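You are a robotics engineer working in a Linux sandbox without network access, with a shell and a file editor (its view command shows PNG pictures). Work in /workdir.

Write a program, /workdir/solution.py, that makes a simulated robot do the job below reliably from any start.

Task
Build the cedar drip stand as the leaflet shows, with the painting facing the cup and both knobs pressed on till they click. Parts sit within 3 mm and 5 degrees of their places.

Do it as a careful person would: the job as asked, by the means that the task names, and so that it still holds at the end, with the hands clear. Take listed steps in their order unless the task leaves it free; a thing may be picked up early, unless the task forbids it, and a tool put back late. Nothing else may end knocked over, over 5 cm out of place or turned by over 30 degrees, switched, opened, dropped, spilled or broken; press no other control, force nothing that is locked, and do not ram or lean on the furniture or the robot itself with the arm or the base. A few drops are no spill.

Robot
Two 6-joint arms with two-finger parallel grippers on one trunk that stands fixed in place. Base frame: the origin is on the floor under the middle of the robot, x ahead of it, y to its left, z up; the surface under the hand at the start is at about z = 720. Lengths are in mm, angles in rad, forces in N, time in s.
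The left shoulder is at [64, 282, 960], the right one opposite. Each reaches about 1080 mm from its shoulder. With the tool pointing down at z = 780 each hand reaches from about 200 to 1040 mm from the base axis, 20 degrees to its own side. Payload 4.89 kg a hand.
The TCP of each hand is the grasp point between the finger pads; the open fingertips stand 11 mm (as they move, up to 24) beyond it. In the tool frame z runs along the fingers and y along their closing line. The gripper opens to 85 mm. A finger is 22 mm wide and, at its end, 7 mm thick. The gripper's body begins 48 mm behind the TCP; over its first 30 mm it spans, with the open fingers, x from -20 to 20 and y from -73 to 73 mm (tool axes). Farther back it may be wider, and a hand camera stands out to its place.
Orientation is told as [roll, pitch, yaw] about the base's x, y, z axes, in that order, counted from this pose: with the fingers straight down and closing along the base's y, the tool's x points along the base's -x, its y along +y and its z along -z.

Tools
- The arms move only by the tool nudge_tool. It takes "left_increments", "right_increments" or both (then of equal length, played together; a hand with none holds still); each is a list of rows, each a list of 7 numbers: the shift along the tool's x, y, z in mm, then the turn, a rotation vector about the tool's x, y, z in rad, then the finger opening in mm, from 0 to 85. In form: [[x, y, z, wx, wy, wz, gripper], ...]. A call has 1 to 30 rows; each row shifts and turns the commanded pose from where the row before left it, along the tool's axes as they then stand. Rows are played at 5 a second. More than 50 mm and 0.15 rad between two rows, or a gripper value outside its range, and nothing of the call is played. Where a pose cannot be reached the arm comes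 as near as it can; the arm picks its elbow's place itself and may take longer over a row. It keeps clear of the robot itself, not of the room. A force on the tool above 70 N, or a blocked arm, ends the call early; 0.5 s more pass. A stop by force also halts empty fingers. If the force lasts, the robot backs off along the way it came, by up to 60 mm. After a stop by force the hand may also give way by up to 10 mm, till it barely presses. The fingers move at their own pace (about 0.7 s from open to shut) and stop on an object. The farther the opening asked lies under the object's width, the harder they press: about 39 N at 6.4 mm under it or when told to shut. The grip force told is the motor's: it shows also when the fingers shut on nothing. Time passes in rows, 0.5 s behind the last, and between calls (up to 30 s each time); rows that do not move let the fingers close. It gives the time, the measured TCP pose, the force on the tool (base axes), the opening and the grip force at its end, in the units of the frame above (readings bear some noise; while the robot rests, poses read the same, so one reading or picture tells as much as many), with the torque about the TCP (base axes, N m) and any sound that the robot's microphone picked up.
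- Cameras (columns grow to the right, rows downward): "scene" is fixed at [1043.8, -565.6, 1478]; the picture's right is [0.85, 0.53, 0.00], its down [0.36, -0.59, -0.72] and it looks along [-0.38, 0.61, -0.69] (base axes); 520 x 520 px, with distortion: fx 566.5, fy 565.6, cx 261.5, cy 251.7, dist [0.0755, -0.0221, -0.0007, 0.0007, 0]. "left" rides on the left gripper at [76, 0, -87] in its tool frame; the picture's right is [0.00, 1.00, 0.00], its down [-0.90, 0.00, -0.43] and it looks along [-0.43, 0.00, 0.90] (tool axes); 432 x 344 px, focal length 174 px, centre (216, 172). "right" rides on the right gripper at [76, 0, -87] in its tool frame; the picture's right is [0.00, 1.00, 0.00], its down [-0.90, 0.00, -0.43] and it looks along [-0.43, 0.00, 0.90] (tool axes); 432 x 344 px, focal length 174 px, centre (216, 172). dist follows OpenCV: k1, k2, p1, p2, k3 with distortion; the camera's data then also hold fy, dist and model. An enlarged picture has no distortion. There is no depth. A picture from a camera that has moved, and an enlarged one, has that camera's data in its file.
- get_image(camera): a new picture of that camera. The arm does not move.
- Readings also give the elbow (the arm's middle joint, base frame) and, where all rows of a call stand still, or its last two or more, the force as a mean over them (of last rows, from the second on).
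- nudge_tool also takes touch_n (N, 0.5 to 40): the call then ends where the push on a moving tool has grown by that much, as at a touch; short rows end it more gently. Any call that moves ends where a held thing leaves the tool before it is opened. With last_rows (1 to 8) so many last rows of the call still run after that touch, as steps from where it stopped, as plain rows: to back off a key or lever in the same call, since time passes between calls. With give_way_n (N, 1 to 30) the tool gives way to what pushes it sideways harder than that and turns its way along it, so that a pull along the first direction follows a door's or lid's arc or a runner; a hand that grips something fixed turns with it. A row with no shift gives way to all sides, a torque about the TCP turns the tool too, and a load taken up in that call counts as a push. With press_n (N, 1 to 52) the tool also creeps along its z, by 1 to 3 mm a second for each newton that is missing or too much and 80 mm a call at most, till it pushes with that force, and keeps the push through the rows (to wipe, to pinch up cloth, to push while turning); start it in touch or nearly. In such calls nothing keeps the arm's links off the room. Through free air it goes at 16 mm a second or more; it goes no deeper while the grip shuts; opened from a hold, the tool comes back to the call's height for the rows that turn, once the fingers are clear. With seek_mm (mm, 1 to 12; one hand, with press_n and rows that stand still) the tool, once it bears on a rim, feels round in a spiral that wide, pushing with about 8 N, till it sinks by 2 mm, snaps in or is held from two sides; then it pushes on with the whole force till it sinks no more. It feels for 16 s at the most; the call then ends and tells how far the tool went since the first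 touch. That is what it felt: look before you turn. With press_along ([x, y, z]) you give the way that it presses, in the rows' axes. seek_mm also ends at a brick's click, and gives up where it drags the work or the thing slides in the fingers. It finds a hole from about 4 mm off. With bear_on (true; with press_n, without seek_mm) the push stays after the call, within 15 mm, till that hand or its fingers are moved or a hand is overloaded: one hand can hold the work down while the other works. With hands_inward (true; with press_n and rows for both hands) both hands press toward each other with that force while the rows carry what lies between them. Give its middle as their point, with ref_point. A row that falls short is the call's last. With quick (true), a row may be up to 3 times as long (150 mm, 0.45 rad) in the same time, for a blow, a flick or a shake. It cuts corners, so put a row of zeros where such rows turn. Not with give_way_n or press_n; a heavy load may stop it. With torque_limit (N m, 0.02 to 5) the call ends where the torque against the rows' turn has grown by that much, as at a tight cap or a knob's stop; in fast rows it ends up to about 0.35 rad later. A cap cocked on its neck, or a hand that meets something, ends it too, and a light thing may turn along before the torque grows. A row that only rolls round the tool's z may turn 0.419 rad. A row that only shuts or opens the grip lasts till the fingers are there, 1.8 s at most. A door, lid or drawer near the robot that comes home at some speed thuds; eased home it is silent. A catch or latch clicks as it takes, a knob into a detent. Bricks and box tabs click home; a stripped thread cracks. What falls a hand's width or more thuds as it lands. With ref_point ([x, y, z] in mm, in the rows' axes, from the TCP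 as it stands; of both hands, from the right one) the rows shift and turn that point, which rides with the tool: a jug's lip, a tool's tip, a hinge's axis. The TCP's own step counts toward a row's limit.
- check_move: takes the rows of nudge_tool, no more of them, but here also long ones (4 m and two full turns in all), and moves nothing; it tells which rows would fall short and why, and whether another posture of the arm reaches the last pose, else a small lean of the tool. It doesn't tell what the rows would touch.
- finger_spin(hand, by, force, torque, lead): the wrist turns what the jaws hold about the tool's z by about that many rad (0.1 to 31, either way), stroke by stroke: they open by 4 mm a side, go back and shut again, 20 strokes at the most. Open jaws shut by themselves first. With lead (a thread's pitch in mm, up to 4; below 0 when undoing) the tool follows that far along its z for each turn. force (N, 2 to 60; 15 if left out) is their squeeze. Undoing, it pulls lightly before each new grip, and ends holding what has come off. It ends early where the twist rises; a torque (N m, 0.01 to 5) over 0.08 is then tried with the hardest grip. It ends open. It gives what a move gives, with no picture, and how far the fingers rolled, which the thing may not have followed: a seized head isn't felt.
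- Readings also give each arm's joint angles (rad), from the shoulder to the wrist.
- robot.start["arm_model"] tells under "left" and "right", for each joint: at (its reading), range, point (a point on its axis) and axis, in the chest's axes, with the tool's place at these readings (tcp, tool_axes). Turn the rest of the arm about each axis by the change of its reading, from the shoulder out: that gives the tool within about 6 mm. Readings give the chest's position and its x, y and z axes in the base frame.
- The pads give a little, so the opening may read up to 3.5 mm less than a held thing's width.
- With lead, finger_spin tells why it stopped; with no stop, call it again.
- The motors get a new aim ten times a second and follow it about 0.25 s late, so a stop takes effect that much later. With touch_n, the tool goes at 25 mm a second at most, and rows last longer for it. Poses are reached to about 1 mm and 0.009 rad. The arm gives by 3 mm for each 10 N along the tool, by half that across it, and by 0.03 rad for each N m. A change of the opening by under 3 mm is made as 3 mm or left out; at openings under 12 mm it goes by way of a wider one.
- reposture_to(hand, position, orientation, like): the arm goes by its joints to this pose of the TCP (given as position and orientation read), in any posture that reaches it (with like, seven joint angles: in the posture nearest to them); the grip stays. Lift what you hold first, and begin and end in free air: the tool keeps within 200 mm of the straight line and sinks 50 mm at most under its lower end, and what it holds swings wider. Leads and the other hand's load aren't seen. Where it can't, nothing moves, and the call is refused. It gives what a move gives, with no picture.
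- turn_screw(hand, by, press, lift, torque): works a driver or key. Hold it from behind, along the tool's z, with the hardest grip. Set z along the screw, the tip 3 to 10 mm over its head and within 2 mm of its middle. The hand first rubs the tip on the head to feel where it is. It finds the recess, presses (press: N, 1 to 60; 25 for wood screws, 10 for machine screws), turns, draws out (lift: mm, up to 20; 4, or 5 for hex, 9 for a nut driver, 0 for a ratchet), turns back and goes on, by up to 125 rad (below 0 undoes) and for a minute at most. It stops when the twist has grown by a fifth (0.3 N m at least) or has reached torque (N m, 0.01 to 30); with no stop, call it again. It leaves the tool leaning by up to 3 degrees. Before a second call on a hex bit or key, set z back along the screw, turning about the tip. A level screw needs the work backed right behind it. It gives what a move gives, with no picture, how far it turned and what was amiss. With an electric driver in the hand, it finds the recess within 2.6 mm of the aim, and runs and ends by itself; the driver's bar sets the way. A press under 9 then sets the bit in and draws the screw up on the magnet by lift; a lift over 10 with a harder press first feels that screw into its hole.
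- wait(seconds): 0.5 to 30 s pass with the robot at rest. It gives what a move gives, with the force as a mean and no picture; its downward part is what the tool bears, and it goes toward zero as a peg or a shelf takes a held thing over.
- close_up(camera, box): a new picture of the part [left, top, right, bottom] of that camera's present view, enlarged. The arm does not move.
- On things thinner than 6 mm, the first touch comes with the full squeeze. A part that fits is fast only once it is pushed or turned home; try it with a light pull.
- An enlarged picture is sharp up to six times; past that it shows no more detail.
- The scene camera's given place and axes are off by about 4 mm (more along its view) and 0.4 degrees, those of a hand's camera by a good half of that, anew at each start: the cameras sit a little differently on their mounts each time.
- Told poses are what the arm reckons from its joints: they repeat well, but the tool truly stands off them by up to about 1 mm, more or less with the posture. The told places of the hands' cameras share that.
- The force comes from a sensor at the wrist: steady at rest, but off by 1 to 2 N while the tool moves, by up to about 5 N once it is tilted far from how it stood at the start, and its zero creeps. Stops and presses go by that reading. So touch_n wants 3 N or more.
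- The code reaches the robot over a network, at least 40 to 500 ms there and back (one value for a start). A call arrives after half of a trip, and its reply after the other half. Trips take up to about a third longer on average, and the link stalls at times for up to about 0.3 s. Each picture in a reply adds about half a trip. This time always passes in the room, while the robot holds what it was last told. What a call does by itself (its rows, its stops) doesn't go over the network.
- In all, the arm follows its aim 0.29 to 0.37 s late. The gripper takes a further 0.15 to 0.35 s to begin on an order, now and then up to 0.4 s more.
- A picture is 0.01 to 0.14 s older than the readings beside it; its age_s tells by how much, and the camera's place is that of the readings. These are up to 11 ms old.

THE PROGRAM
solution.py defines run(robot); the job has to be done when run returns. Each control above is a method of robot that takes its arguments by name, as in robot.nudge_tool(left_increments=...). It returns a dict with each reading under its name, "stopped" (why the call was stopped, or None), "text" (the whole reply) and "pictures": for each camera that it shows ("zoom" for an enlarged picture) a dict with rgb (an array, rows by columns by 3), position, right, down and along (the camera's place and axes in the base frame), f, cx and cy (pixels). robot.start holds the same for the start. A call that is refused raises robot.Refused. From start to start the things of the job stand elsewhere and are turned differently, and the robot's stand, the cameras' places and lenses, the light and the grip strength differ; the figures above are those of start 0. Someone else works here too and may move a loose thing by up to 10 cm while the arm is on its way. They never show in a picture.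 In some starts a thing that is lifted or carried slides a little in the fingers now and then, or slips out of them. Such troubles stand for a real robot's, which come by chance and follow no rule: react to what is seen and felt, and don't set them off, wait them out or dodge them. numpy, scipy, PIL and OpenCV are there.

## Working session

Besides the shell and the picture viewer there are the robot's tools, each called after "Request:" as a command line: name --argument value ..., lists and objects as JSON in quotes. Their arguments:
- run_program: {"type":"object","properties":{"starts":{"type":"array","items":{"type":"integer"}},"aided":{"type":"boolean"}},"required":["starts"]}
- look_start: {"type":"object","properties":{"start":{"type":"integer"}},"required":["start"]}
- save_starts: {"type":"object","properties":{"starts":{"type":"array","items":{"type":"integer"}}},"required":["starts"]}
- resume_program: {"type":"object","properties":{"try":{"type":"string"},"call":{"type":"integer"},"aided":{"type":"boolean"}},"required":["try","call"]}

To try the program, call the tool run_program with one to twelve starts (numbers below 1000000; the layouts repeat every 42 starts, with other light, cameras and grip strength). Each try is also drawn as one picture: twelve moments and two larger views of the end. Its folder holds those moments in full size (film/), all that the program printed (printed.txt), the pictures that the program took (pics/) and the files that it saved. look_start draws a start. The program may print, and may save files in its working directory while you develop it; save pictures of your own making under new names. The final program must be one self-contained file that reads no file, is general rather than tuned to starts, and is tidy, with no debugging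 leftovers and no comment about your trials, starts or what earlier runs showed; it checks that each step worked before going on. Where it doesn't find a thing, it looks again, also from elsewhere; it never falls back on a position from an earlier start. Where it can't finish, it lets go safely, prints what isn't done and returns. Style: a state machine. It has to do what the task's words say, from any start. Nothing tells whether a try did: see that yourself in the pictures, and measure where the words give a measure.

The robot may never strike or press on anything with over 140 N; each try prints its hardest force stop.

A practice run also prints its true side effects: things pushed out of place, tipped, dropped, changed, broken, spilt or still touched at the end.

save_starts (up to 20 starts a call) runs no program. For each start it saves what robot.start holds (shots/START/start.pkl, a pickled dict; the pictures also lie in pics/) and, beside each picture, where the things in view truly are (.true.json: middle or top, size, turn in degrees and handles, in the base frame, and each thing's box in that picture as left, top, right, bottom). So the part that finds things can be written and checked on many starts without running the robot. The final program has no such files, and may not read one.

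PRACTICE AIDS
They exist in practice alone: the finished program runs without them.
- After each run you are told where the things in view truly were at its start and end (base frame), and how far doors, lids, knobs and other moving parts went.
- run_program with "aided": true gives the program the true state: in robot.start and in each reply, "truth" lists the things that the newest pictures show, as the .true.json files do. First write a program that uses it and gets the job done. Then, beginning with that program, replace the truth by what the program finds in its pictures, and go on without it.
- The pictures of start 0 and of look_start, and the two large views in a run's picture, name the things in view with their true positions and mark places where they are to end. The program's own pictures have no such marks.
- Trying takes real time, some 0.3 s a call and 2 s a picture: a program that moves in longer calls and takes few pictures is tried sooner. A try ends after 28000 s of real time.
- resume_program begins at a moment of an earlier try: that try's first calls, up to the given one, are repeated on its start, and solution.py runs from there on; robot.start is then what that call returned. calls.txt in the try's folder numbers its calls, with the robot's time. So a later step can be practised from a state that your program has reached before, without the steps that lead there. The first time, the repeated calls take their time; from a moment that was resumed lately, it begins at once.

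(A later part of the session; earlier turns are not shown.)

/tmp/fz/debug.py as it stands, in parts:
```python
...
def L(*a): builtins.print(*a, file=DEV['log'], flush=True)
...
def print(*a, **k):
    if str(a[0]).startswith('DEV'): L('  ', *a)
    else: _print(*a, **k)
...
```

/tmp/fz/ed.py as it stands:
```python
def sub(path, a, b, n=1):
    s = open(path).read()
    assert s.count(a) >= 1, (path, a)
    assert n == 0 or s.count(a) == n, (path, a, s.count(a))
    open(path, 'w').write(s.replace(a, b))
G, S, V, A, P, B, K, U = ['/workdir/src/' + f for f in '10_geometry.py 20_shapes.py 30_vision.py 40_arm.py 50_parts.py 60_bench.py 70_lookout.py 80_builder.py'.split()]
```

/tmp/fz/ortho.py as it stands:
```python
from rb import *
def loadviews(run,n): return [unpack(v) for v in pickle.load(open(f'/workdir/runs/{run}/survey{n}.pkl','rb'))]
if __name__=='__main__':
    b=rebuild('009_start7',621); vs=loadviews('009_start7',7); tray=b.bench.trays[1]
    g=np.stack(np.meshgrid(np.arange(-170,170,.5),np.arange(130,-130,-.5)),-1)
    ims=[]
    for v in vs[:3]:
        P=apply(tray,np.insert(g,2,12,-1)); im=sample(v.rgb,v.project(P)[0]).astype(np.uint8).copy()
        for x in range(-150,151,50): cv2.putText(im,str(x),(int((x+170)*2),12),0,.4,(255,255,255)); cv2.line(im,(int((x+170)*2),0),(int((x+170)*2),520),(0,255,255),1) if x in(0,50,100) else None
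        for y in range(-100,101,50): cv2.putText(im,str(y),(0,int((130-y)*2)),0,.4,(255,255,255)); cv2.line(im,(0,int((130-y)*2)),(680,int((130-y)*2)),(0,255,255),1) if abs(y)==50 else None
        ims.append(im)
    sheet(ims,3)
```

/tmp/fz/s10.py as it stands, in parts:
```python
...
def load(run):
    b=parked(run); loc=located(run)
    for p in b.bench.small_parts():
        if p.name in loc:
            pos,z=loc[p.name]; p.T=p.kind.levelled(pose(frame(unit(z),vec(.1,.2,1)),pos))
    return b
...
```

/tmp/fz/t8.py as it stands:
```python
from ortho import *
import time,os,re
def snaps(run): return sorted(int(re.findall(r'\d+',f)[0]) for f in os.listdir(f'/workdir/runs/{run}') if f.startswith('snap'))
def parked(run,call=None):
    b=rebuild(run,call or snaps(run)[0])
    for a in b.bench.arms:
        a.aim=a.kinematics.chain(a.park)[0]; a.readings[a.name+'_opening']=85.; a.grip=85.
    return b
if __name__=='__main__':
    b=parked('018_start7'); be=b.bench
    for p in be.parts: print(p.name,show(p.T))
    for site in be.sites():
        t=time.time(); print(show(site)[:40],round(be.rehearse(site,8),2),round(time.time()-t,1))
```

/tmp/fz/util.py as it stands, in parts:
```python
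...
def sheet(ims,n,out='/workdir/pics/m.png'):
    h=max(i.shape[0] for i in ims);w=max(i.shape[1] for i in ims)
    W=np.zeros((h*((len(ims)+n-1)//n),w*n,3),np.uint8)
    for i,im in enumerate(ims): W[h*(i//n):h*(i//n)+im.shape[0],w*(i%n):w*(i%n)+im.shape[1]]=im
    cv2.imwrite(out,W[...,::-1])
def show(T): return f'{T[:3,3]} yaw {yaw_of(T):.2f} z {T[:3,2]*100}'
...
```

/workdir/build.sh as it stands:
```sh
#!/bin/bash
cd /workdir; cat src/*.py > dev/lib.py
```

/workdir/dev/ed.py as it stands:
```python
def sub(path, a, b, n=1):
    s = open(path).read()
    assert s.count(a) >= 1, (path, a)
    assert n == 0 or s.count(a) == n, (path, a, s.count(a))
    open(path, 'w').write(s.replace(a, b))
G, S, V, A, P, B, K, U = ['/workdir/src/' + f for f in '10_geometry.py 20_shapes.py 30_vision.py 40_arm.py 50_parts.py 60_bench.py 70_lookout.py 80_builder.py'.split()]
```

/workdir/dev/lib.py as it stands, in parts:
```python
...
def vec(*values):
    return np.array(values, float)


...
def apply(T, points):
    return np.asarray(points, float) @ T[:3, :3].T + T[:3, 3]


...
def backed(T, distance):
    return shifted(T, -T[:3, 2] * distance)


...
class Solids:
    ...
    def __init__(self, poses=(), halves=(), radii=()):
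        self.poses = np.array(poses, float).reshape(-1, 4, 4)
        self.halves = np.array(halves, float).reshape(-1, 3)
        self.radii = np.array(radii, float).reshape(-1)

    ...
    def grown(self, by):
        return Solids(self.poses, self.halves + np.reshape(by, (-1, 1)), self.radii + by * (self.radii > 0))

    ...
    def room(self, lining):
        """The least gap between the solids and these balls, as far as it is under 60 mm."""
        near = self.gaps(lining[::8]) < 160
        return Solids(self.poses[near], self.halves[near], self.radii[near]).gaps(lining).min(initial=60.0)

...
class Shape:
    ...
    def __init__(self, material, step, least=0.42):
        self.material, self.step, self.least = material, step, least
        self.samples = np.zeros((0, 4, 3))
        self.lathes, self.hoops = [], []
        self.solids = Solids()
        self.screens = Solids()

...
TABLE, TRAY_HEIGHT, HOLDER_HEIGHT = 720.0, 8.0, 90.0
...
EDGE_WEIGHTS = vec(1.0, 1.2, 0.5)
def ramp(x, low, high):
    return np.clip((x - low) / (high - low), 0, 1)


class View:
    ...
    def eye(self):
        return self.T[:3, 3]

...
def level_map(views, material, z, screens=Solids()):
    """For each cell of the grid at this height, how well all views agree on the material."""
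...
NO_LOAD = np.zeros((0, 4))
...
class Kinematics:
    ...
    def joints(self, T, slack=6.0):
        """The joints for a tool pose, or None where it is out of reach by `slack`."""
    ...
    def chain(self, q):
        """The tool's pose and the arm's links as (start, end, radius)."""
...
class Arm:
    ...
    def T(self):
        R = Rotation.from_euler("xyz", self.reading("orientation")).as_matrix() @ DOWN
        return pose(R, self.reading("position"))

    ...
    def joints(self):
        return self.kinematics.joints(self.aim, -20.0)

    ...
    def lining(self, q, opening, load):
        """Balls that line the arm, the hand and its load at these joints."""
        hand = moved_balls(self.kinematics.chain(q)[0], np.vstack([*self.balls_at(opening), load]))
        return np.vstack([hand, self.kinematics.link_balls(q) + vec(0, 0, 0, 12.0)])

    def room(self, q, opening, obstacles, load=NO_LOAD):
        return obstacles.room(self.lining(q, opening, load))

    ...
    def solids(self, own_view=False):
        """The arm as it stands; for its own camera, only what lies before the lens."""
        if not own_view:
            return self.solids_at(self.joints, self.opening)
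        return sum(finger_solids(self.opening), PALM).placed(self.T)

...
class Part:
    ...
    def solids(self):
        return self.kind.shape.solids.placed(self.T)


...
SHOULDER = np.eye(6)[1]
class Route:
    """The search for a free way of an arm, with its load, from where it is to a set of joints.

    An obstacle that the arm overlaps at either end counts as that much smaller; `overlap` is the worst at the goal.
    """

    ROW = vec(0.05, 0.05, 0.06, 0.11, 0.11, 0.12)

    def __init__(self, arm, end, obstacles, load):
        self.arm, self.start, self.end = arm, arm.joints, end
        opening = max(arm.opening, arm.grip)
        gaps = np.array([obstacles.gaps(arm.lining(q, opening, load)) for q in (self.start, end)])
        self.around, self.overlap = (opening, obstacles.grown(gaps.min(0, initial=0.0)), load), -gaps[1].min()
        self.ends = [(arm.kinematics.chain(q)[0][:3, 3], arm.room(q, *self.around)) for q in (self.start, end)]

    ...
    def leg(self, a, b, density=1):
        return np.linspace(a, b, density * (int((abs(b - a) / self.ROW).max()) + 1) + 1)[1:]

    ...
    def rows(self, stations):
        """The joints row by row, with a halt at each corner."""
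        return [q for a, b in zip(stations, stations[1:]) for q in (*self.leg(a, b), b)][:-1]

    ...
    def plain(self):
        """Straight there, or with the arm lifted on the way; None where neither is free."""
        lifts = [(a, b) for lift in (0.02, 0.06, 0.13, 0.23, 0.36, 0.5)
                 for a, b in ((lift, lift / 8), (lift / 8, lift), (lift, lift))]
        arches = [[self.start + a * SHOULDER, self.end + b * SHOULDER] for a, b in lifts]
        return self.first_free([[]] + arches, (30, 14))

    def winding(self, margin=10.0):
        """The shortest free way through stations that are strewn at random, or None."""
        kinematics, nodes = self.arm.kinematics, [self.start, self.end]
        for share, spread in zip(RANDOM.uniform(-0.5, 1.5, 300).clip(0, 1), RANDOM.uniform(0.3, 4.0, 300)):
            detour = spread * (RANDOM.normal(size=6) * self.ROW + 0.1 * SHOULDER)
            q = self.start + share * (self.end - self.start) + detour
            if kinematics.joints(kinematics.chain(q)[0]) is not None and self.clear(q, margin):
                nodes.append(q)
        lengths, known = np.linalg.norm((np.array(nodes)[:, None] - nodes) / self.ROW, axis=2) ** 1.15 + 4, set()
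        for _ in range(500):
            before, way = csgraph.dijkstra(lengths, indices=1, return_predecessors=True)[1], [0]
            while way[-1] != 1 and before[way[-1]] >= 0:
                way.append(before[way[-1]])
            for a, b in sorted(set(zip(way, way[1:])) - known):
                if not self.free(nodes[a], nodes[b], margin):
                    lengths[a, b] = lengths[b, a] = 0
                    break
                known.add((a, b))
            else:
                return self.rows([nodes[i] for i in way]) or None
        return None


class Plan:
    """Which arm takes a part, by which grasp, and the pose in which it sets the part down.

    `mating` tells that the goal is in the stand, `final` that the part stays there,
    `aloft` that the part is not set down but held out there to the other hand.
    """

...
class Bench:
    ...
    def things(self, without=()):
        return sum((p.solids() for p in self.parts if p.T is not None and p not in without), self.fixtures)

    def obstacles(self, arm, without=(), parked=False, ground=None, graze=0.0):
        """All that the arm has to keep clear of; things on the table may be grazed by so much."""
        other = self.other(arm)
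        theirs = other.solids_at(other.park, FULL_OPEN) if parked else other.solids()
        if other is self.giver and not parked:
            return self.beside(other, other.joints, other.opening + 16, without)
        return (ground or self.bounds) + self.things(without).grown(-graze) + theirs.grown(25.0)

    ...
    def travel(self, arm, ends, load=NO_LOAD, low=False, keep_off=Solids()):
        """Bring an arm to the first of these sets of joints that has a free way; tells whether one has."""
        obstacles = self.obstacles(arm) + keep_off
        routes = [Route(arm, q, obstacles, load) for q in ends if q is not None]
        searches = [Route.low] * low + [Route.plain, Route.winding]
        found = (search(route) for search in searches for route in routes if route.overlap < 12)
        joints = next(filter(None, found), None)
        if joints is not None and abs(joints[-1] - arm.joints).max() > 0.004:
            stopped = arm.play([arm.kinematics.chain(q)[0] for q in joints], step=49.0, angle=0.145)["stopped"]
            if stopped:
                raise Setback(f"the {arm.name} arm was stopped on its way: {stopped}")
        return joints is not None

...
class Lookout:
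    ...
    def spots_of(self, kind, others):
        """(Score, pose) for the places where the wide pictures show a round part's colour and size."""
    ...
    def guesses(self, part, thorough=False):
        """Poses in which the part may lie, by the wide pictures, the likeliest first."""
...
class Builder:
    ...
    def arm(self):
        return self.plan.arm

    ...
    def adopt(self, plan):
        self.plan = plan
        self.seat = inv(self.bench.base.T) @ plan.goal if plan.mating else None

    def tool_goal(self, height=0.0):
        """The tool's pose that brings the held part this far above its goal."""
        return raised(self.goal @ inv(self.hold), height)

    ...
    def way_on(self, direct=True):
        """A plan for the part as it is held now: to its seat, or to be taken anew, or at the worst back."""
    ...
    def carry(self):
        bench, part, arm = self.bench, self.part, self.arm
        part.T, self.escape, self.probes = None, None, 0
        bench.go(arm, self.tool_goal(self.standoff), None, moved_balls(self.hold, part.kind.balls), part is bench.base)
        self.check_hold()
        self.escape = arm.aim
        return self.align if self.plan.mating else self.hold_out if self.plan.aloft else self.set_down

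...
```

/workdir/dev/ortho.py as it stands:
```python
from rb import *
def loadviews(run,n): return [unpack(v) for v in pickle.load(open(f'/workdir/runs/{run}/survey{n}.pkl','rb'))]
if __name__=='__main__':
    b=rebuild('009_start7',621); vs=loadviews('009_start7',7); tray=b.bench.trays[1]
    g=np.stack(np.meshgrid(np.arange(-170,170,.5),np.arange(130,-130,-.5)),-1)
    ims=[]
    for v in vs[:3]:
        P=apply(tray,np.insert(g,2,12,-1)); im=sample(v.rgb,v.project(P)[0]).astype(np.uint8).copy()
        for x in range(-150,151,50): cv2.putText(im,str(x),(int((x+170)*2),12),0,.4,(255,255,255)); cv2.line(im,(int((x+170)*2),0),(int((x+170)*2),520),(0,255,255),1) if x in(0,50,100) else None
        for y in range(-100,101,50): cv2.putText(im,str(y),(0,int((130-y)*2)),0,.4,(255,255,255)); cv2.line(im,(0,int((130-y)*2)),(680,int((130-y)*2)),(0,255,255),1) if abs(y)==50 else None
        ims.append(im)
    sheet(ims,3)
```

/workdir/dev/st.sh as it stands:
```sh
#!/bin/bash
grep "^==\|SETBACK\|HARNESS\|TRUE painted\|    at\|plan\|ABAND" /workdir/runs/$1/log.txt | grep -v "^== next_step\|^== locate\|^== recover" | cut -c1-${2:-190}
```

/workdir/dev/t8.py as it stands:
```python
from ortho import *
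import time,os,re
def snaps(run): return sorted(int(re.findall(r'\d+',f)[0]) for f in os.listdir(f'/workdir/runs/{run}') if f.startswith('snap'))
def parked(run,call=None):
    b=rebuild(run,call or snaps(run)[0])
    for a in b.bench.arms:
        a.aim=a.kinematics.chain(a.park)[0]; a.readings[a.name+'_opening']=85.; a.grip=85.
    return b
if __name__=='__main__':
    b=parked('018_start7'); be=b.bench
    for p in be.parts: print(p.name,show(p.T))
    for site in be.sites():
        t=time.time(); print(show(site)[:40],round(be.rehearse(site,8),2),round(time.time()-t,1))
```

```bash
cd /workdir/dev; cp /tmp/r3.py /tmp/r4.py; sed -i '/^    def wide/,$d' /tmp/r4.py; cat >> /tmp/r4.py <<'EOF'
    groups=dict(bounds=be.bounds,things=be.things(),other=R.solids().grown(25),keep=keep)
    q=ends[0]; kin=L.kinematics; T=kin.chain(q)[0]; print(T[:3,2].round(2))
    for label,p in [(f'back{d}',kin.joints(backed(T,d))) for d in (0,30,60,130)]+[(f'up{d}',q+d*SHOULDER) for d in (.05,.1,.2,.4)]+[(f'swing{d}',q+d*np.eye(6)[0]) for d in (.1,.2,.4)]:
        print('  ',label,p is not None and {k:round(L.room(p,72.8,g)) for k,g in groups.items()})
EOF
PYTHONPATH=.:$PYTHONPATH python /tmp/r4.py | grep -v plan
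```

```text
 ends 2 sees True 406.0 333.0
 start room 41.8 [ 0.21  1.19  1.87  0.11 -1.11  2.  ]
[-0.31 -0.83 -0.45]
   back0 {'bounds': 37, 'things': 43, 'other': 25, 'keep': 19}
   back30 {'bounds': 14, 'things': 57, 'other': 34, 'keep': 29}
   back60 {'bounds': -8, 'things': 60, 'other': 43, 'keep': 41}
   back130 False
   up0.05 {'bounds': 37, 'things': 60, 'other': 0, 'keep': -8}
   up0.1 {'bounds': 37, 'things': 60, 'other': -25, 'keep': -26}
   up0.2 {'bounds': 49, 'things': 60, 'other': -56, 'keep': -61}
   up0.4 {'bounds': 60, 'things': 60, 'other': -19, 'keep': -32}
   swing0.1 {'bounds': -39, 'things': 44, 'other': 60, 'keep': 60}
   swing0.2 {'bounds': -115, 'things': 51, 'other': 60, 'keep': 60}
   swing0.4 {'bounds': -168, 'things': 60, 'other': 60, 'keep': 60}
 ends 3 sees True 557.0 333.0
 start room 27.5 [-0.74  1.83  2.15  0.81  0.29 -0.27]
[-0.1  -0.84 -0.53]
   back0 {'bounds': 40, 'things': 21, 'other': 51, 'keep': 47}
   back30 {'bounds': 27, 'things': 34, 'other': 50, 'keep': 46}
   back60 {'bounds': 20, 'things': 45, 'other': 50, 'keep': 46}
   back130 {'bounds': 5, 'things': 60, 'other': 60, 'keep': 60}
   up0.05 {'bounds': 54, 'things': 53, 'other': 27, 'keep': 27}
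   up0.1 {'bounds': 60, 'things': 60, 'other': 10, 'keep': 14}
   up0.2 {'bounds': 60, 'things': 60, 'other': -16, 'keep': -19}
   up0.4 {'bounds': 60, 'things': 60, 'other': -41, 'keep': -41}
   swing0.1 {'bounds': -26, 'things': 48, 'other': 60, 'keep': 60}
   swing0.2 {'bounds': -48, 'things': 60, 'other': 60, 'keep': 60}
   swing0.4 {'bounds': -184, 'things': 60, 'other': 60, 'keep': 60}
 ends 1 sees True 542.0 333.0
 start room 30.0 [-0.68  1.49  2.4   1.12  0.38  2.48]
[-0.14 -0.65 -0.75]
   back0 {'bounds': 19, 'things': 60, 'other': 41, 'keep': 37}
   back30 {'bounds': 2, 'things': 60, 'other': 41, 'keep': 38}
   back60 {'bounds': -13, 'things': 60, 'other': 42, 'keep': 44}
   back130 {'bounds': 10, 'things': 60, 'other': 60, 'keep': 60}
   up0.05 {'bounds': 19, 'things': 60, 'other': 15, 'keep': 11}
   up0.1 {'bounds': 28, 'things': 60, 'other': -10, 'keep': -2}
   up0.2 {'bounds': 60, 'things': 60, 'other': -33, 'keep': -28}
   up0.4 {'bounds': 60, 'things': 60, 'other': -10, 'keep': -11}
   swing0.1 {'bounds': -54, 'things': 60, 'other': 60, 'keep': 60}
   swing0.2 {'bounds': -97, 'things': 60, 'other': 60, 'keep': 60}
   swing0.4 {'bounds': -128, 'things': 60, 'other': 60, 'keep': 60}
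```

```bash
cd /workdir/dev; cat > /tmp/e1.py <<'EOF'
from ed import *
sub(B,'''    def __init__(self, arm, end, obstacles, load):
        self.arm, self.start, self.end = arm, arm.joints, end
        opening = max(arm.opening, arm.grip)
        gaps = np.array([obstacles.gaps(arm.lining(q, opening, load)) for q in (self.start, end)])
''','''    def __init__(self, arm, start, end, obstacles, load):
        self.arm, self.start, self.end = arm, start, end
        opening = max(arm.opening, arm.grip)
        gaps = np.array([obstacles.gaps(arm.lining(q, opening, load)) for q in (start, end)])
''')
sub(B,'''arm.room(q, *self.around)) for q in (self.start, end)]''','''arm.room(q, *self.around)) for q in (start, end)]''')
sub(B,'''with its load, from where it is to a set of joints.''','''with its load, from one set of joints to another.''')
sub(B,'''                return self.rows([nodes[i] for i in way]) or None
        return None
''','''                return self.rows([nodes[i] for i in way]) or None
        return None

    def roundabout(self):
        """By way of the arm's parking place, or None."""
        park = self.arm.park
        legs = [Route(self.arm, *ends, *self.around[1:]) for ends in ((self.start, park), (park, self.end))]
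        out, back = (leg.overlap < 0 and (leg.plain() or leg.winding()) for leg in legs)
        return [*out, park, *back] if out and back else None
''')
sub(B,'''        routes = [Route(arm, q, obstacles, load) for q in ends if q is not None]
        searches = [Route.low] * low + [Route.plain, Route.winding]
''','''        routes = [Route(arm, arm.joints, q, obstacles, load) for q in ends if q is not None]
        searches = [Route.low] * low + [Route.plain, Route.winding, Route.roundabout]
''')
sub(B,'leg.overlap < 0 and','leg.overlap < 1 and')
sub(U,'''        bench, part, arm = self.bench, self.part, self.arm
        part.T, self.escape, self.probes = None, None, 0
''','''        bench, part, arm = self.bench, self.part, self.arm
        if arm.kinematics.joints(self.tool_goal(self.standoff), 0.0) is None:
            self.adopt(self.way_on())
        part.T, self.escape, self.probes = None, None, 0
''')
EOF
PYTHONPATH=.:$PYTHONPATH python /tmp/e1.py; cd ..; ./build.sh; cd dev; sed -i '/^    def wide/,$d' /tmp/r3.py; cat >> /tmp/r3.py <<'EOF'
    for q in ends:
        r=Route(L,L.joints,q,obs,NO_LOAD); t=time.time(); rows=r.roundabout(); print('   round',rows and (len(rows),round(min(L.room(q,72.8,obs) for q in rows),1),np.abs(np.diff([L.joints]+rows,axis=0)/r.ROW).max().round(2)),round(time.time()-t,1))
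EOF
PYTHONPATH=.:$PYTHONPATH python /tmp/r3.py | grep "round\|ends"; for s in 99 100 103; do echo "--- $s"; ./st.sh 040_start$s 150 | grep -B3 -A2 SETBACK | cut -c1-150; done
```

```text
 ends 2 sees True 406.0 333.0
   round (46, np.float64(13.3), np.float64(0.98)) 2.3
   round (48, np.float64(11.6), np.float64(0.98)) 3.6
 ends 3 sees True 557.0 333.0
   round (63, np.float64(10.1), np.float64(1.0)) 2.1
   round None 4.0
   round (64, np.float64(10.8), np.float64(1.0)) 2.6
 ends 1 sees True 542.0 333.0
   round (58, np.float64(12.3), np.float64(0.99)) 1.9
--- 99
== choose_way [base] call 45 cpu 87
    plan left cost 0.00 final True mating False grasp [  0. -24.  20.] z [ 0.  0. -1.] x [-1.  0.  0.] goal [695.5  89.6 740. ] yaw -134.6 z [0. 0. 1.
== grasp [base] call 45 cpu 87
!! SETBACK the fingers do not shut on it as they should
    at [683.9  69.7 740.5] yaw 16.9 z [-0.  0.  1.]
== choose_way [base] call 77 cpu 138
--
== grasp [second post] call 143 cpu 171
== lift [second post] call 148 cpu 172
== carry [second post] call 150 cpu 173
!! SETBACK the right arm was stopped on its way: stopped in row 10 (right hand): the held thing left the tool; the commanded pose is now the measured 
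    at [909.6 -95.5 740. ] yaw 32.9 z [-1.    0.06 -0.  ]
== choose_way [second post] call 172 cpu 208
--
    plan left cost 0.00 final True mating True grasp [ 2.  0. 58.] z [-0.26  0.   -0.97] x [-0.97  0.    0.26] goal [678.7 107.4 740. ] yaw 135.7 z [0
== grasp [cup] call 277 cpu 268
== lift [cup] call 282 cpu 269
!! SETBACK it has slipped out of the fingers
!! SETBACK it is not found
    at [666.9 417.3 728.6] yaw -0.0 z [-0.  0.  1.]
== choose_way [cup] call 338 cpu 362
--- 100
== choose_way [base] call 41 cpu 92
    plan left cost 0.00 final True mating False grasp [  0. -24.  20.] z [ 0.  0. -1.] x [-1.  0.  0.] goal [747.2 -65.8 740. ] yaw -161.9 z [0. 0. 1.
== grasp [base] call 41 cpu 92
!! SETBACK the fingers do not meet its top face
    at [775.6 -71.4 740.2] yaw -98.6 z [0.   0.01 1.  ]
== choose_way [base] call 68 cpu 110
--- 103
== release [first knob] call 293 cpu 245
== press [first knob] call 295 cpu 245
== check [first knob] call 303 cpu 247
!! SETBACK it is not found
    at [ 783.3 -192.3  750.4] yaw 180.0 z [-0.23 -0.31 -0.92]
== choose_way [second knob] call 372 cpu 334
--
== grasp [second knob] call 389 cpu 345
== lift [second knob] call 394 cpu 345
== carry [second knob] call 396 cpu 345
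!! SETBACK the right arm was stopped on its way: stopped in row 9 (right hand): the held thing left the tool; the commanded pose is now the measured o
    at [ 644.8 -360.9  738.2] yaw -145.0 z [-0.57  0.81  0.12]
== choose_way [second knob] call 418 cpu 353
```

```bash
cd /workdir/dev; echo --- 100; sed -n '/== grasp \[base\] call 41 /,/SETBACK/p' ../runs/040_start100/log.txt | sed 's/ stopped in row \([0-9]*\).*/ STOP\1/; s/  */ /g' | cut -c1-140; grep -m1 -A1 "== locate \[base" ../runs/040_start100/log.txt | head -1; grep "    at" ../runs/040_start100/log.txt | head -2; echo --- 99; sed -n '/== grasp \[base\] call 45 /,/SETBACK/p' ../runs/040_start99/log.txt | sed 's/ stopped in row \([0-9]*\).*/ STOP\1/; s/  */ /g' | cut -c1-140;  grep "    at" ../runs/040_start99/log.txt | head -2; echo --- 99 cup; sed -n '/== lift \[cup\] call 282/,/choose_way/p' ../runs/040_start99/log.txt | grep "fit#\|SETB" | sed 's/  */ /g' | cut -c1-110; echo --- 103;  sed -n '/== check \[first knob\] call 303/,/choose_way/p' ../runs/040_start103/log.txt | grep "fit#.*knob\|SETB" | sed 's/  */ /g' | cut -c1-110
```

```text
--- 100
== grasp [base] call 41 cpu 92
 42 t=168.6 nudge r n=20 p=[ 450. -525.3 1189.9] F=[-0.1 0.3 0. ] o=85.1 
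 43 t=170.1 nudge l n=1 p=[ 449.6 524.7 1189.7] F=[ 0. -0.2 0.2] o=72.4 
 44 t=176.4 nudge l n=26 p=[753. -67.5 815.4] F=[-0.3 -0.3 0.9] o=72.4 
 fit#6 base views 1 share 0.99 n 315 moved [ 0.26 -0.5 -0.92] [ 0.1 0.09 -0.08] 0.0s
 46 t=183.4 nudge l n=26 {'touch_n': 3.0} p=[753.1 -67.4 754.2] F=[-0.1 0.1 2.7] o=72.4 
!! SETBACK the fingers do not meet its top face
== locate [base] call 37 cpu 90
    at [776.  -70.7 739.4] yaw -98.7 z [ 0. -0.  1.]
    at [775.6 -71.4 740.2] yaw -98.6 z [0.   0.01 1.  ]
--- 99
== grasp [base] call 45 cpu 87
 46 t=171.9 nudge l n=1 p=[721. -17.5 909.2] F=[ 0.3 -1.1 -0.2] o=72.5 
 47 t=174.1 nudge l n=6 p=[755.1 62.7 815.4] F=[-0.1 -0.4 0.2] o=72.5 
 fit#7 base views 1 share 0.90 n 316 moved [-0.22 -0.33 -0.8 ] [-0.22 -0.02 -0.04] 0.0s
 49 t=181.4 nudge l n=26 {'touch_n': 3.0} p=[754.8 62.7 755.4] F=[ 0. -0.2 2.1] o=72.5 STOP26
 50 t=182.7 nudge l n=1 p=[754.7 62.7 758.8] F=[-0.3 -0.3 0.3] o=72.5 
 51 t=184.5 nudge l n=1 p=[755.1 62.6 760. ] F=[-0.1 -0.4 3.2] o=53.2 
!! SETBACK the fingers do not shut on it as they should
    at [748.7  85.9 740. ] yaw 15.7 z [-0. -0.  1.]
    at [683.9  69.7 740.5] yaw 16.9 z [-0.  0.  1.]
--- 99 cup
!! SETBACK it has slipped out of the fingers
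 fit#112 base views 5 share 0.72 n 1327 moved [ 0.05 -0.22 -1.39] [ 0.04 0.1 -0.36] 0.2s
 fit#113 post views 5 share 0.52 n 1026 moved [-0.02 -0.88 -2.51] [-0.43 0.14 -0.33] 0.2s
 fit#114 post views 5 share 0.51 n 1371 moved [ 0.48 -0.26 -2.08] [-0.26 -0.08 -0.04] 0.2s
 fit#115 cup views 2 share 0.50 n 152 moved [ 7.04 0.32 -12.59] [ 78.11 -131.99 -54.15] 3.7s
 fit#116 cup views 2 share 0.56 n 140 moved [ 8.58 -0.99 -13.16] [-150.75 56.61 33.78] 4.2s
 fit#117 cup views 2 share 0.55 n 139 moved [ 8.28 0.15 -14.74] [-149.38 56.4 33.9 ] 5.0s
 fit#118 cup views 2 share 0.59 n 138 moved [ 7.42 0.48 -15.79] [-152.86 36.86 33.92] 4.6s
 fit#119 cup views 2 share 0.55 n 139 moved [ 8.19 0.45 -15.04] [-150.74 47.27 32.47] 5.0s
 fit#120 cup views 2 share 0.53 n 112 moved [0.96 3.37 2.19] [ 46.86 145.08 70.54] 3.3s
 fit#121 cup views 2 share 0.52 n 92 moved [1.91 8.56 6.08] [ 21.02 -150.28 80.82] 4.7s
 fit#122 cup views 2 share 0.50 n 93 moved [5.9 9.58 3.48] [120.33 -23.17 11.73] 4.3s
 fit#123 cup views 2 share 0.56 n 110 moved [1.6 4.41 1.33] [ 46.01 145.18 70.33] 4.8s
 fit#124 cup views 2 share 0.54 n 105 moved [ 2.71 5.98 -0.1 ] [ 47.49 145.03 70.65] 4.3s
 fit#125 cup views 2 share 0.46 n 180 moved [ -5.03 6.55 -10.36] [59.77 76.29 59.14] 3.6s
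 fit#126 cup views 2 share 0.67 n 88 moved [-2.12 8.82 -7.84] [ 33.92 -152.27 62.17] 4.0s
 fit#127 cup views 2 share 0.46 n 167 moved [ -5.11 9.42 -14.36] [-40.3 82.85 -41.31] 4.3s
 fit#128 cup views 2 share 0.66 n 88 moved [-2.1 8.99 -7.75] [ 89.97 -111.95 44.22] 4.6s
 fit#129 cup views 2 share 0.66 n 88 moved [-2.07 8.97 -7.76] [128.86 46.19 -21.98] 4.6s
 fit#130 cup views 2 share 0.41 n 168 moved [ 1.96 -8.22 0.74] [ 40.97 173.57 2.89] 4.0s
!! SETBACK it is not found
 fit#131 base views 6 share 0.66 n 1620 moved [ 0.3 -0.34 -0.94] [ 0.16 0.24 -0.59] 0.2s
 fit#132 post views 6 share 0.55 n 1530 moved [-0.01 0.06 -1.32] [-0.49 0.12 -0.23] 0.2s
 fit#133 post views 6 share 0.46 n 1559 moved [ 0.14 -0.07 -1.04] [ 0.17 0.03 -0.04] 0.2s
 fit#134 cup views 2 share 0.89 n 498 moved [2.87 1.33 7.58] [ -0.13 -0.13 -26.57] 3.9s
--- 103
 fit#166 knob views 2 share 0.88 n 199 moved [-0.11 -0.12 0.62] [-0.12 -0.22 -0. ] 0.0s
 fit#170 knob views 2 share 0.01 n 52 moved [-16.48 -6.13 2.36] [ -9.88 -118.35 -125.93] 3.3s
 fit#171 knob views 2 share 0.58 n 339 moved [2.36 6.56 1.93] [ -5.04 -105.6 -136.32] 3.8s
 fit#172 knob views 2 share 0.62 n 339 moved [ 6.39 7.69 -0.31] [-63.24 47.5 61.19] 5.4s
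 fit#173 knob views 2 share 0.61 n 338 moved [ 5.98 7.74 -0.75] [ -34.88 -85.17 -112.33] 5.7s
 fit#174 knob views 2 share 0.60 n 343 moved [ 4.42 8.19 -2.26] [ -9.99 -102.56 -136.8 ] 5.9s
 fit#175 knob views 2 share 0.62 n 341 moved [ 6.48 7.72 -0.19] [-32.6 86.12 113.33] 5.3s
 fit#176 knob views 2 share 0.27 n 219 moved [ 16.49 -21.34 3.55] [ -0.46 -2.21 -26.56] 3.8s
 fit#177 knob views 2 share 0.29 n 193 moved [14.09 -7.64 19.55] [ 61.54 -67.35 -59.26] 3.7s
 fit#178 knob views 2 share 0.35 n 330 moved [4.01 0.77 2.95] [ -9.41 -104.56 -139.81] 3.7s
!! SETBACK it is not found
 fit#183 knob views 2 share 0.49 n 398 moved [-2.73 1.72 0.95] [ 83.88 105.62 38.48] 3.6s
 fit#184 knob views 2 share 0.51 n 401 moved [-4.63 -3.5 2.4 ] [ 77.65 105.9 32.02] 5.2s
 fit#185 knob views 2 share 0.54 n 380 moved [-12.6 -0.15 2.96] [ 88.54 119.07 44.81] 5.4s
 fit#186 knob views 2 share 0.50 n 395 moved [-2.95 3.9 -4.52] [ 73.17 104.73 45.86] 5.3s
 fit#187 knob views 2 share 0.50 n 420 moved [ 1.62 2.06 -4.14] [38.03 90.95 38.11] 5.4s
 fit#188 knob views 2 share 0.96 n 387 moved [-0.4 -5.32 2.81] [ -38.4 -163.52 31.29] 3.8s
```

```bash
cd /workdir/dev; ls ../runs/040_start99 | grep survey | tr '\n' ' '; cat > /tmp/r5.py <<'EOF'
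from t8 import *
run='040_start99'
b=parked(run,[s for s in snaps(run) if s<282][-1]); be=b.bench; lo=b.lookout
part=next(p for p in be.parts if p.name=='cup'); print(show(part.T)); part.T=None; part.grasped=1
for n in (4,5):
    lo.overview=loadviews(run,n); print(n,len(lo.overview),[v.eye.round() for v in lo.overview])
    print([(round(s,2),apply(T,part.kind.middle).round()) for s,T in sorted(lo.spots_of(part.kind,be.things([part])),key=lambda p:-p[0])[:7]])
    print([T[:3,3].round() for T in lo.guesses(part,True)])
vs=loadviews(run,4)
sheet([v.rgb.astype(np.uint8) for v in vs],3)
EOF
PYTHONPATH=.:$PYTHONPATH python /tmp/r5.py; sed -n '/^def level_map/,/^def footprints/p' ../src/30_vision.py; sed -n '/^def blobs/,/^def \|^class /p' ../src/30_vision.py
```

```text
survey1.pkl survey2.pkl survey3.pkl survey4.pkl survey5.pkl [665.95 420.93 727.56] yaw 0.00 z [  0.04   0.09 100.  ]
4 5 [array([ 541.,  372., 1170.]), array([ 774.,  283., 1173.]), array([ 537., -467., 1165.]), array([ 771., -379., 1168.]), array([ 707., -108., 1165.])]
[(np.float32(0.15), array([ 512., -116.,  750.])), (np.float32(0.14), array([820., 332., 750.])), (np.float32(0.13), array([704., 260., 750.])), (np.float32(0.13), array([968., 632., 750.])), (np.float32(0.13), array([ 428., -128.,  750.])), (np.float32(0.12), array([836., 232., 750.])), (np.float32(0.11), array([704., 416., 750.]))]
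[array([679., 107., 740.]), array([ 512., -116.,  721.]), array([820., 332., 721.]), array([704., 260., 721.])]
5 6 [array([ 487.,  451., 1169.]), array([ 720.,  361., 1173.]), array([ 655.,   91., 1168.]), array([ 484., -390., 1166.]), array([ 717., -301., 1169.]), array([ 652.,  -29., 1165.])]
[(np.float32(0.27), array([820., 332., 750.])), (np.float32(0.25), array([664., 416., 750.])), (np.float32(0.16), array([1104.,  616.,  750.])), (np.float32(0.15), array([ 508., -112.,  750.])), (np.float32(0.13), array([512., 296., 750.])), (np.float32(0.13), array([844., 224., 750.])), (np.float32(0.12), array([712., 244., 750.]))]
[array([679., 107., 740.]), array([820., 332., 721.]), array([664., 416., 721.]), array([1104.,  616.,  721.])]
def level_map(views, material, z, screens=Solids()):
    """For each cell of the grid at this height, how well all views agree on the material."""
    points = np.insert(GRID, 2, z, -1)
    coarse = points[::2, ::2].reshape(-1, 3)
    total, count = np.zeros(GRID.shape[:2]), np.zeros(GRID.shape[:2])
    for view in views:
        seen = view.shows(coarse)
        seen[seen] = ~screens.hide(view.eye, coarse[seen])
        seen = seen.reshape(len(GRID) // 2, -1).repeat(2, 0).repeat(2, 1)
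        total += seen * np.log(sample(view.material(material), view.project(points)[0]) + 0.08)
        count += seen
    return np.where(count > 0, np.exp(total / np.maximum(count, 1)) - 0.08, 0).astype(np.float32)


def footprints(field, solids, rest, yaws, region, count):
def blobs(field, inner, outer, region, count):
    """The best (score, place) at which a level map has a round patch with nothing like it around."""
    ticks = np.arange(-outer - 12, outer + 13, CELL)
    offsets = ticks + 1j * ticks[:, None]
    ring = (abs(offsets) >= outer) & (abs(offsets) <= outer + 12)
    masks = [abs(offsets) <= inner] + [ring & (np.angle(offsets, True) % 360 // 60 == k) for k in range(6)]
    inside, *around = (cv2.filter2D(field, -1, np.float32(mask / mask.sum())) for mask in masks)
    scores = (inside - 0.6 * np.mean(around, 0) - 0.4 * np.max(around, 0)) * region
    peaks = np.argwhere((scores == cv2.dilate(scores, np.ones((7, 7)))) & (scores > 0.05))
    return [(scores[i, j], GRID[i, j]) for i, j in sorted(peaks, key=lambda peak: -scores[tuple(peak)])[:count]]


def thickest(views, material, near):
```

View /workdir/pics/m.png

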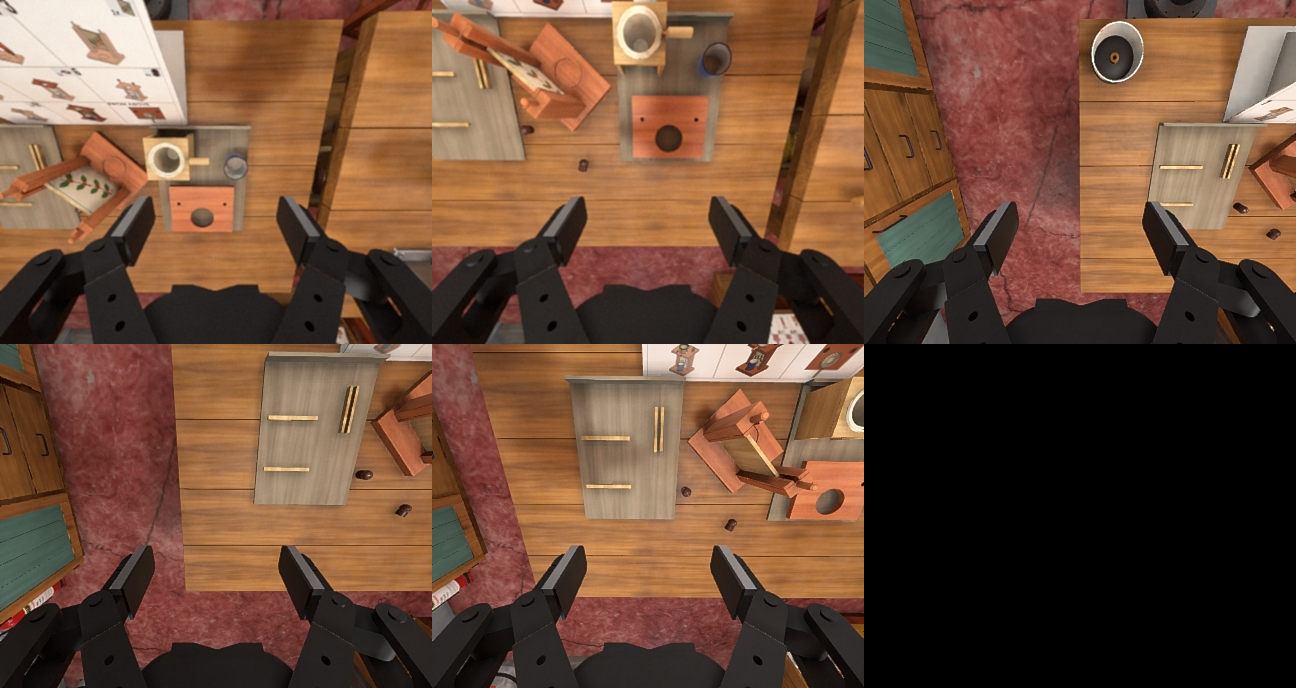

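```bash
cd /workdir; sed -n '/^class View/,/^class Traces/p' src/30_vision.py; grep -n '"cup": Kind' -A3 src/50_parts.py; ls dev/*.py | tr '\n' ' '
```

```text
class View:
    """One undistorted picture with its camera's pose and what hides things from it."""

    def __init__(self, picture, tint=(0.0, 0.0)):
        self.T = pose(frame(picture["along"], picture["down"]), picture["position"])
        self.f, self.centre = picture["f"], vec(picture["cx"], picture["cy"])
        self.rgb = np.asarray(picture["rgb"], np.float32)
        self.size = vec(self.rgb.shape[1], self.rgb.shape[0])
        self.screens = Solids()
        smooth = cv2.GaussianBlur(self.rgb, (0, 0), 0.8)
        r, g, b = np.log(smooth + 6).transpose(2, 0, 1)
        self.light = smooth.mean(2)
        self.warmth, self.yellow = r - g, g - b
        self.balance(tint)
        layers = np.dstack([np.log(self.light + 15), self.redness, self.warmth])
        slope = np.sqrt(sum(g ** 2 for g in np.gradient(layers, axis=(0, 1))) @ EDGE_WEIGHTS / 2)
        self.grain = np.minimum(cv2.medianBlur(np.uint8(np.minimum(slope * 2000, 255)), 17) / np.float32(2000), 0.035)

    def balance(self, tint):
        """Take a colour cast out."""
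        self.warmth, self.yellow = self.warmth - float(tint[0]), self.yellow - float(tint[1])
        self.redness = self.warmth - 0.8 * self.yellow
        self.masks = {}

    @property
    def eye(self):
        return self.T[:3, 3]

    def project(self, points):
        """Pixels and depths of points."""
        local = apply(inv(self.T), points)
        depth = np.maximum(local[..., 2], 1.0)
        return self.centre - 0.5 + self.f * local[..., :2] / depth[..., None], depth

    def shows(self, points, margin=4, grow=2.0):
        pixels, depth = self.project(points)
        inside = ((pixels > margin) & (pixels < self.size - 1 - margin)).all(1) & (depth > 30)
        inside[inside] = ~self.screens.hide(self.eye, points[inside], grow)
        return inside

    def material(self, name):
        """How much each pixel looks like the material, from 0 to 1."""
        if name not in self.masks:
            if name == "cedar":
                mask = ramp(self.redness, 0.07, 0.17) * ramp(self.warmth, 0.3, 0.42)
            elif name == "dark":
                mask = ramp(self.redness, 0.03, 0.13) * ramp(self.light, 125, 85)
            elif name == "dim":
                mask = np.maximum(self.material("dark"), ramp(self.light, 55, 40))
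            elif name == "grey":
                mask = ramp(self.warmth + self.yellow, 0.85, 0.68) * ramp(self.light, 25, 45)
            elif name == "enamel":
                mask = 0.7 * ramp(self.warmth + self.yellow, 0.25, -0.1) + 0.3 * ramp(self.yellow, 0.45, 0.33)
            elif name == "pale":
                mask = ramp(self.warmth, 0.44, 0.37) * ramp(self.light, 25, 45)
            elif name == "wood":
                mask = ramp(self.yellow, 0.3, 0.4) * ramp(self.redness, 0.16, 0.1)
            else:
                mask = np.ones_like(self.light)
            self.masks[name] = mask.astype(np.float32)
        return self.masks[name]

    def seek(self, material, known):
        """Mark as "sought" what looks like the material and unlike the known solid that it ought to show."""
        pixels = np.stack(np.meshgrid(*(np.arange(0.5, n, 2) for n in self.size)), -1)
        rays = np.insert((pixels + 0.5 - self.centre) / self.f, 2, 1.0, -1).reshape(-1, 3)
        hits = np.insert((known + self.screens).hits(self.eye, apply(self.T, rays)), 0, 1e4, 0)
        owner, depth = (a.reshape(pixels.shape[:2]).repeat(2, 0).repeat(2, 1) for a in (hits.argmin(0), hits.min(0)))
        colours, odd = np.dstack([self.warmth, self.redness, np.log(self.light + 10)]), 0.5 * self.material("cedar")
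        for k in np.unique(owner):
            warmth, redness, light = (colours[owner == k] - np.median(colours[owner == k], 0)).T
            odd[owner == k] += np.maximum(ramp(np.hypot(warmth, 0.7 * redness), 0.04, 0.1), ramp(light, 0.2, 0.45))
        self.masks["sought"], self.depth = np.minimum(odd, 1) * self.material(material), depth.astype(np.float32)


def sample(image, pixels):
    """The image's values at an array of pixels with two leading axes."""
    pixels = pixels.astype(np.float32)
    return cv2.remap(image, pixels[..., 0], pixels[..., 1], cv2.INTER_LINEAR, borderMode=cv2.BORDER_REPLICATE)


class Traces:
199:    "cup": Kind(CUP, "enamel", cup_grasps(), [SAME, on_its_side(24.7, 86.5)], [SAME],
200-                corners((-30, 30), (-30, 30), (0, 50)), RING_HEIGHT, 40.0, ALL_ROUND),
201-    "top": Kind(TOP, "cedar", top_grasps(), [SAME], [SAME],
202-                corners((-75, 75), (0, 40), (0, TOP_THICKNESS)), PIN_LENGTH, 35.0, stores=[(1, at(70, 0, 12, 90))],
dev/aud.py dev/bag.py dev/bag2.py dev/calib.py dev/col.py dev/cr.py dev/cs.py dev/debug.py dev/dims.py dev/dims2.py dev/dims3.py dev/drops.py dev/ed.py dev/exp1.py dev/exp2.py dev/exp3.py dev/exp4.py dev/exp5.py dev/fs.py dev/fs2.py dev/fuzz.py dev/h1.py dev/h2.py dev/h3.py dev/h4.py dev/k1.py dev/k2.py dev/k3.py dev/k4.py dev/k5.py dev/k6.py dev/lib.py dev/lv.py dev/lv1.py dev/lv2.py dev/lv3.py dev/lv4.py dev/m2.py dev/mk.py dev/mounts.py dev/n1.py dev/n2.py dev/n3.py dev/n4.py dev/names.py dev/off.py dev/off2.py dev/off3.py dev/off4.py dev/ortho.py dev/p1.py dev/p2.py dev/p3.py dev/p4.py dev/p5.py dev/p6.py dev/padtest.py dev/pb.py dev/probe2.py dev/probe3.py dev/probe_core.py dev/ps.py dev/pt.py dev/pt2.py dev/rb.py dev/rect.py dev/s1.py dev/s10.py dev/s11.py dev/s12.py dev/s13.py dev/s2.py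 dev/s3.py dev/s4.py dev/s5.py dev/s6.py dev/s7.py dev/s8.py dev/s9.py dev/sv.py dev/t7.py dev/t8.py dev/t9.py dev/tabs.py dev/tb.py dev/te1.py dev/util.py dev/vf.py dev/vf2.py dev/wd.py 
```

```bash
cd /workdir/dev; cat > /tmp/c1.py <<'EOF'
from t8 import *
import glob,re
cases=[]
for d in sorted(glob.glob('/workdir/runs/03[3-9]_start*')+glob.glob('/workdir/runs/04*_start*')):
    run=os.path.basename(d)
    try: s=snaps(run); log=open(d+'/log.txt').read()
    except Exception: continue
    if not s or not log.startswith('== start') or not os.path.exists(d+'/survey1.pkl'): continue
    b=parked(run); be=b.bench; part=next(p for p in be.parts if p.name=='cup')
    if part.T is None: print(run,'cup None at start'); continue
    true=apply(part.T,part.kind.middle); up=part.T[2,2]
    for p in be.parts:
        if p.kind.round: p.T=None
    cases.append((run,1,true,up))
    b.lookout.overview=loadviews(run,1)
    sp=sorted(b.lookout.spots_of(part.kind,be.things([part])),key=lambda p:-p[0])
    d=[np.hypot(*(apply(T,part.kind.middle)-true)[:2]) for _,T in sp]
    k=next((i for i,x in enumerate(d) if x<22),None)
    if k!=0 or sp[0][0]-sp[1][0]<.08: print(run,true.round(),round(up,1),'rank',k,[round(float(s),2) for s,_ in sp[:4]])
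print(len(cases)); pickle.dump(cases,open('/tmp/cupcases.pkl','wb'))
EOF
PYTHONPATH=.:$PYTHONPATH python /tmp/c1.py
```

```text
034_start22 [472. 144. 750.] 1.0 rank 0 [0.38, 0.36, 0.3, 0.26]
034_start23 [568.  56. 750.] 1.0 rank 0 [0.29, 0.24, 0.21, 0.2]
034_start24 [704. 348. 750.] 1.0 rank 0 [0.32, 0.28, 0.25, 0.22]
034_start25 [604. 384. 750.] 1.0 rank 0 [0.35, 0.32, 0.27, 0.14]
035_start26 [695. 290. 758.] 1.0 rank 1 [0.36, 0.29, 0.24, 0.24]
035_start29 [633. 216. 757.] 1.0 rank 2 [0.28, 0.24, 0.19, 0.16]
035_start30 [660. 307. 753.] 1.0 rank 1 [0.42, 0.37, 0.26, 0.25]
035_start67 [603. 383. 750.] 1.0 rank 1 [0.4, 0.36, 0.26, 0.22]
036_start33 [495. 243. 749.] 1.0 rank 0 [0.38, 0.3, 0.27, 0.21]
036_start35 [741. 299. 757.] 1.0 rank 0 [0.31, 0.29, 0.24, 0.19]
036_start36 [560. 155. 750.] 1.0 rank 0 [0.26, 0.26, 0.19, 0.19]
036_start69 [616. 472. 749.] 1.0 rank 0 [0.44, 0.41, 0.27, 0.25]
038_start38 [619. 377. 757.] 1.0 rank 1 [0.31, 0.29, 0.25, 0.21]
038_start39 cup None at start
038_start40 [546. 223. 750.] 1.0 rank 0 [0.31, 0.28, 0.27, 0.26]
038_start41 [688. 361. 758.] 1.0 rank 0 [0.28, 0.22, 0.19, 0.17]
038_start77 [740. 300. 757.] 1.0 rank 0 [0.29, 0.24, 0.24, 0.19]
038_start78 [553.  78. 746.] -0.8 rank 0 [0.29, 0.28, 0.23, 0.2]
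039_start120 [559. 155. 750.] 1.0 rank 1 [0.39, 0.29, 0.25, 0.24]
039_start89 [421. 271. 750.] 1.0 rank 0 [0.4, 0.34, 0.27, 0.27]
040_start100 [666. 285. 757.] 1.0 rank 0 [0.29, 0.21, 0.21, 0.19]
040_start93 [720. 397. 757.] 1.0 rank 0 [0.36, 0.31, 0.24, 0.21]
040_start94 [568. 326. 757.] 1.0 rank 1 [0.33, 0.29, 0.29, 0.26]
040_start96 cup None at start
040_start97 [556. 241. 757.] 1.0 rank 1 [0.43, 0.35, 0.3, 0.24]
040_start98 [714. 279. 757.] 1.0 rank 0 [0.29, 0.26, 0.23, 0.17]
040_start99 [666. 421. 757.] 1.0 rank 1 [0.26, 0.21, 0.17, 0.15]
49
```

```bash
cd /workdir/dev; cat > /tmp/c2.py <<'EOF'
from t8 import *
cases=pickle.load(open('/tmp/cupcases.pkl','rb'))
cases+=[('040_start99',4,vec(666,417,757),1),('040_start99',5,vec(666,417,757),1),('040_start96',1,vec(667,271,757),1)]
import re
m=re.search(r'at \[(.*?)\].*\n== choose_way \[cup',open('/workdir/runs/038_start39/log.txt').read()); cases.append(('038_start39',1,vec(*map(float,m.group(1).split()))+(0,0,29),1))
data=[]
for run,n,true,up in cases:
    if up<.9: continue
    b=parked(run); be=b.bench; part=next(p for p in be.parts if p.name=='cup')
    for p in be.parts:
        if p.kind.round: p.T=None
    vs=loadviews(run,n); others=be.things([part]).grown(-2)
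    for v in vs:
        layers=np.dstack([np.log(v.light+15),v.redness,v.warmth])
        v.slope=np.sqrt(sum(g**2 for g in np.gradient(layers,axis=(0,1)))@EDGE_WEIGHTS/2)
    out={}
    for lo,hi in ((.02,.06),(.03,.1)):
        for v in vs: v.masks['edge']=ramp(v.slope,lo,hi).astype(np.float32)
        out[lo]=level_map(vs,'edge',TABLE+4+57,others)
    out['enamel']=level_map(vs,'enamel',TABLE+2+30,others); out['enamel2']=level_map(vs,'enamel',TABLE+4+57,others)
    data.append((run,n,true,out,ndimage.binary_dilation(b.lookout.table,iterations=4)))
pickle.dump(data,open('/tmp/cupdata.pkl','wb'))
ims=[]
for run,n,true,out,reg in data[-6:]:
    i,j=int((true[1]+760)/4),int((true[0]-300)/4)
    for k in (.02,.03,'enamel2'):
        c=np.pad(out[k],40)[i:i+80,j:j+80]; ims.append(cv2.resize(np.uint8(np.clip(c,0,1)*255),(200,200),interpolation=cv2.INTER_NEAREST)[...,None].repeat(3,2))
sheet(ims,9)
EOF
PYTHONPATH=.:$PYTHONPATH python /tmp/c2.py; grep -n "EDGE_WEIGHTS =" ../src/*.py
```

```text
../src/30_vision.py:5:EDGE_WEIGHTS = vec(1.0, 1.2, 0.5)
```

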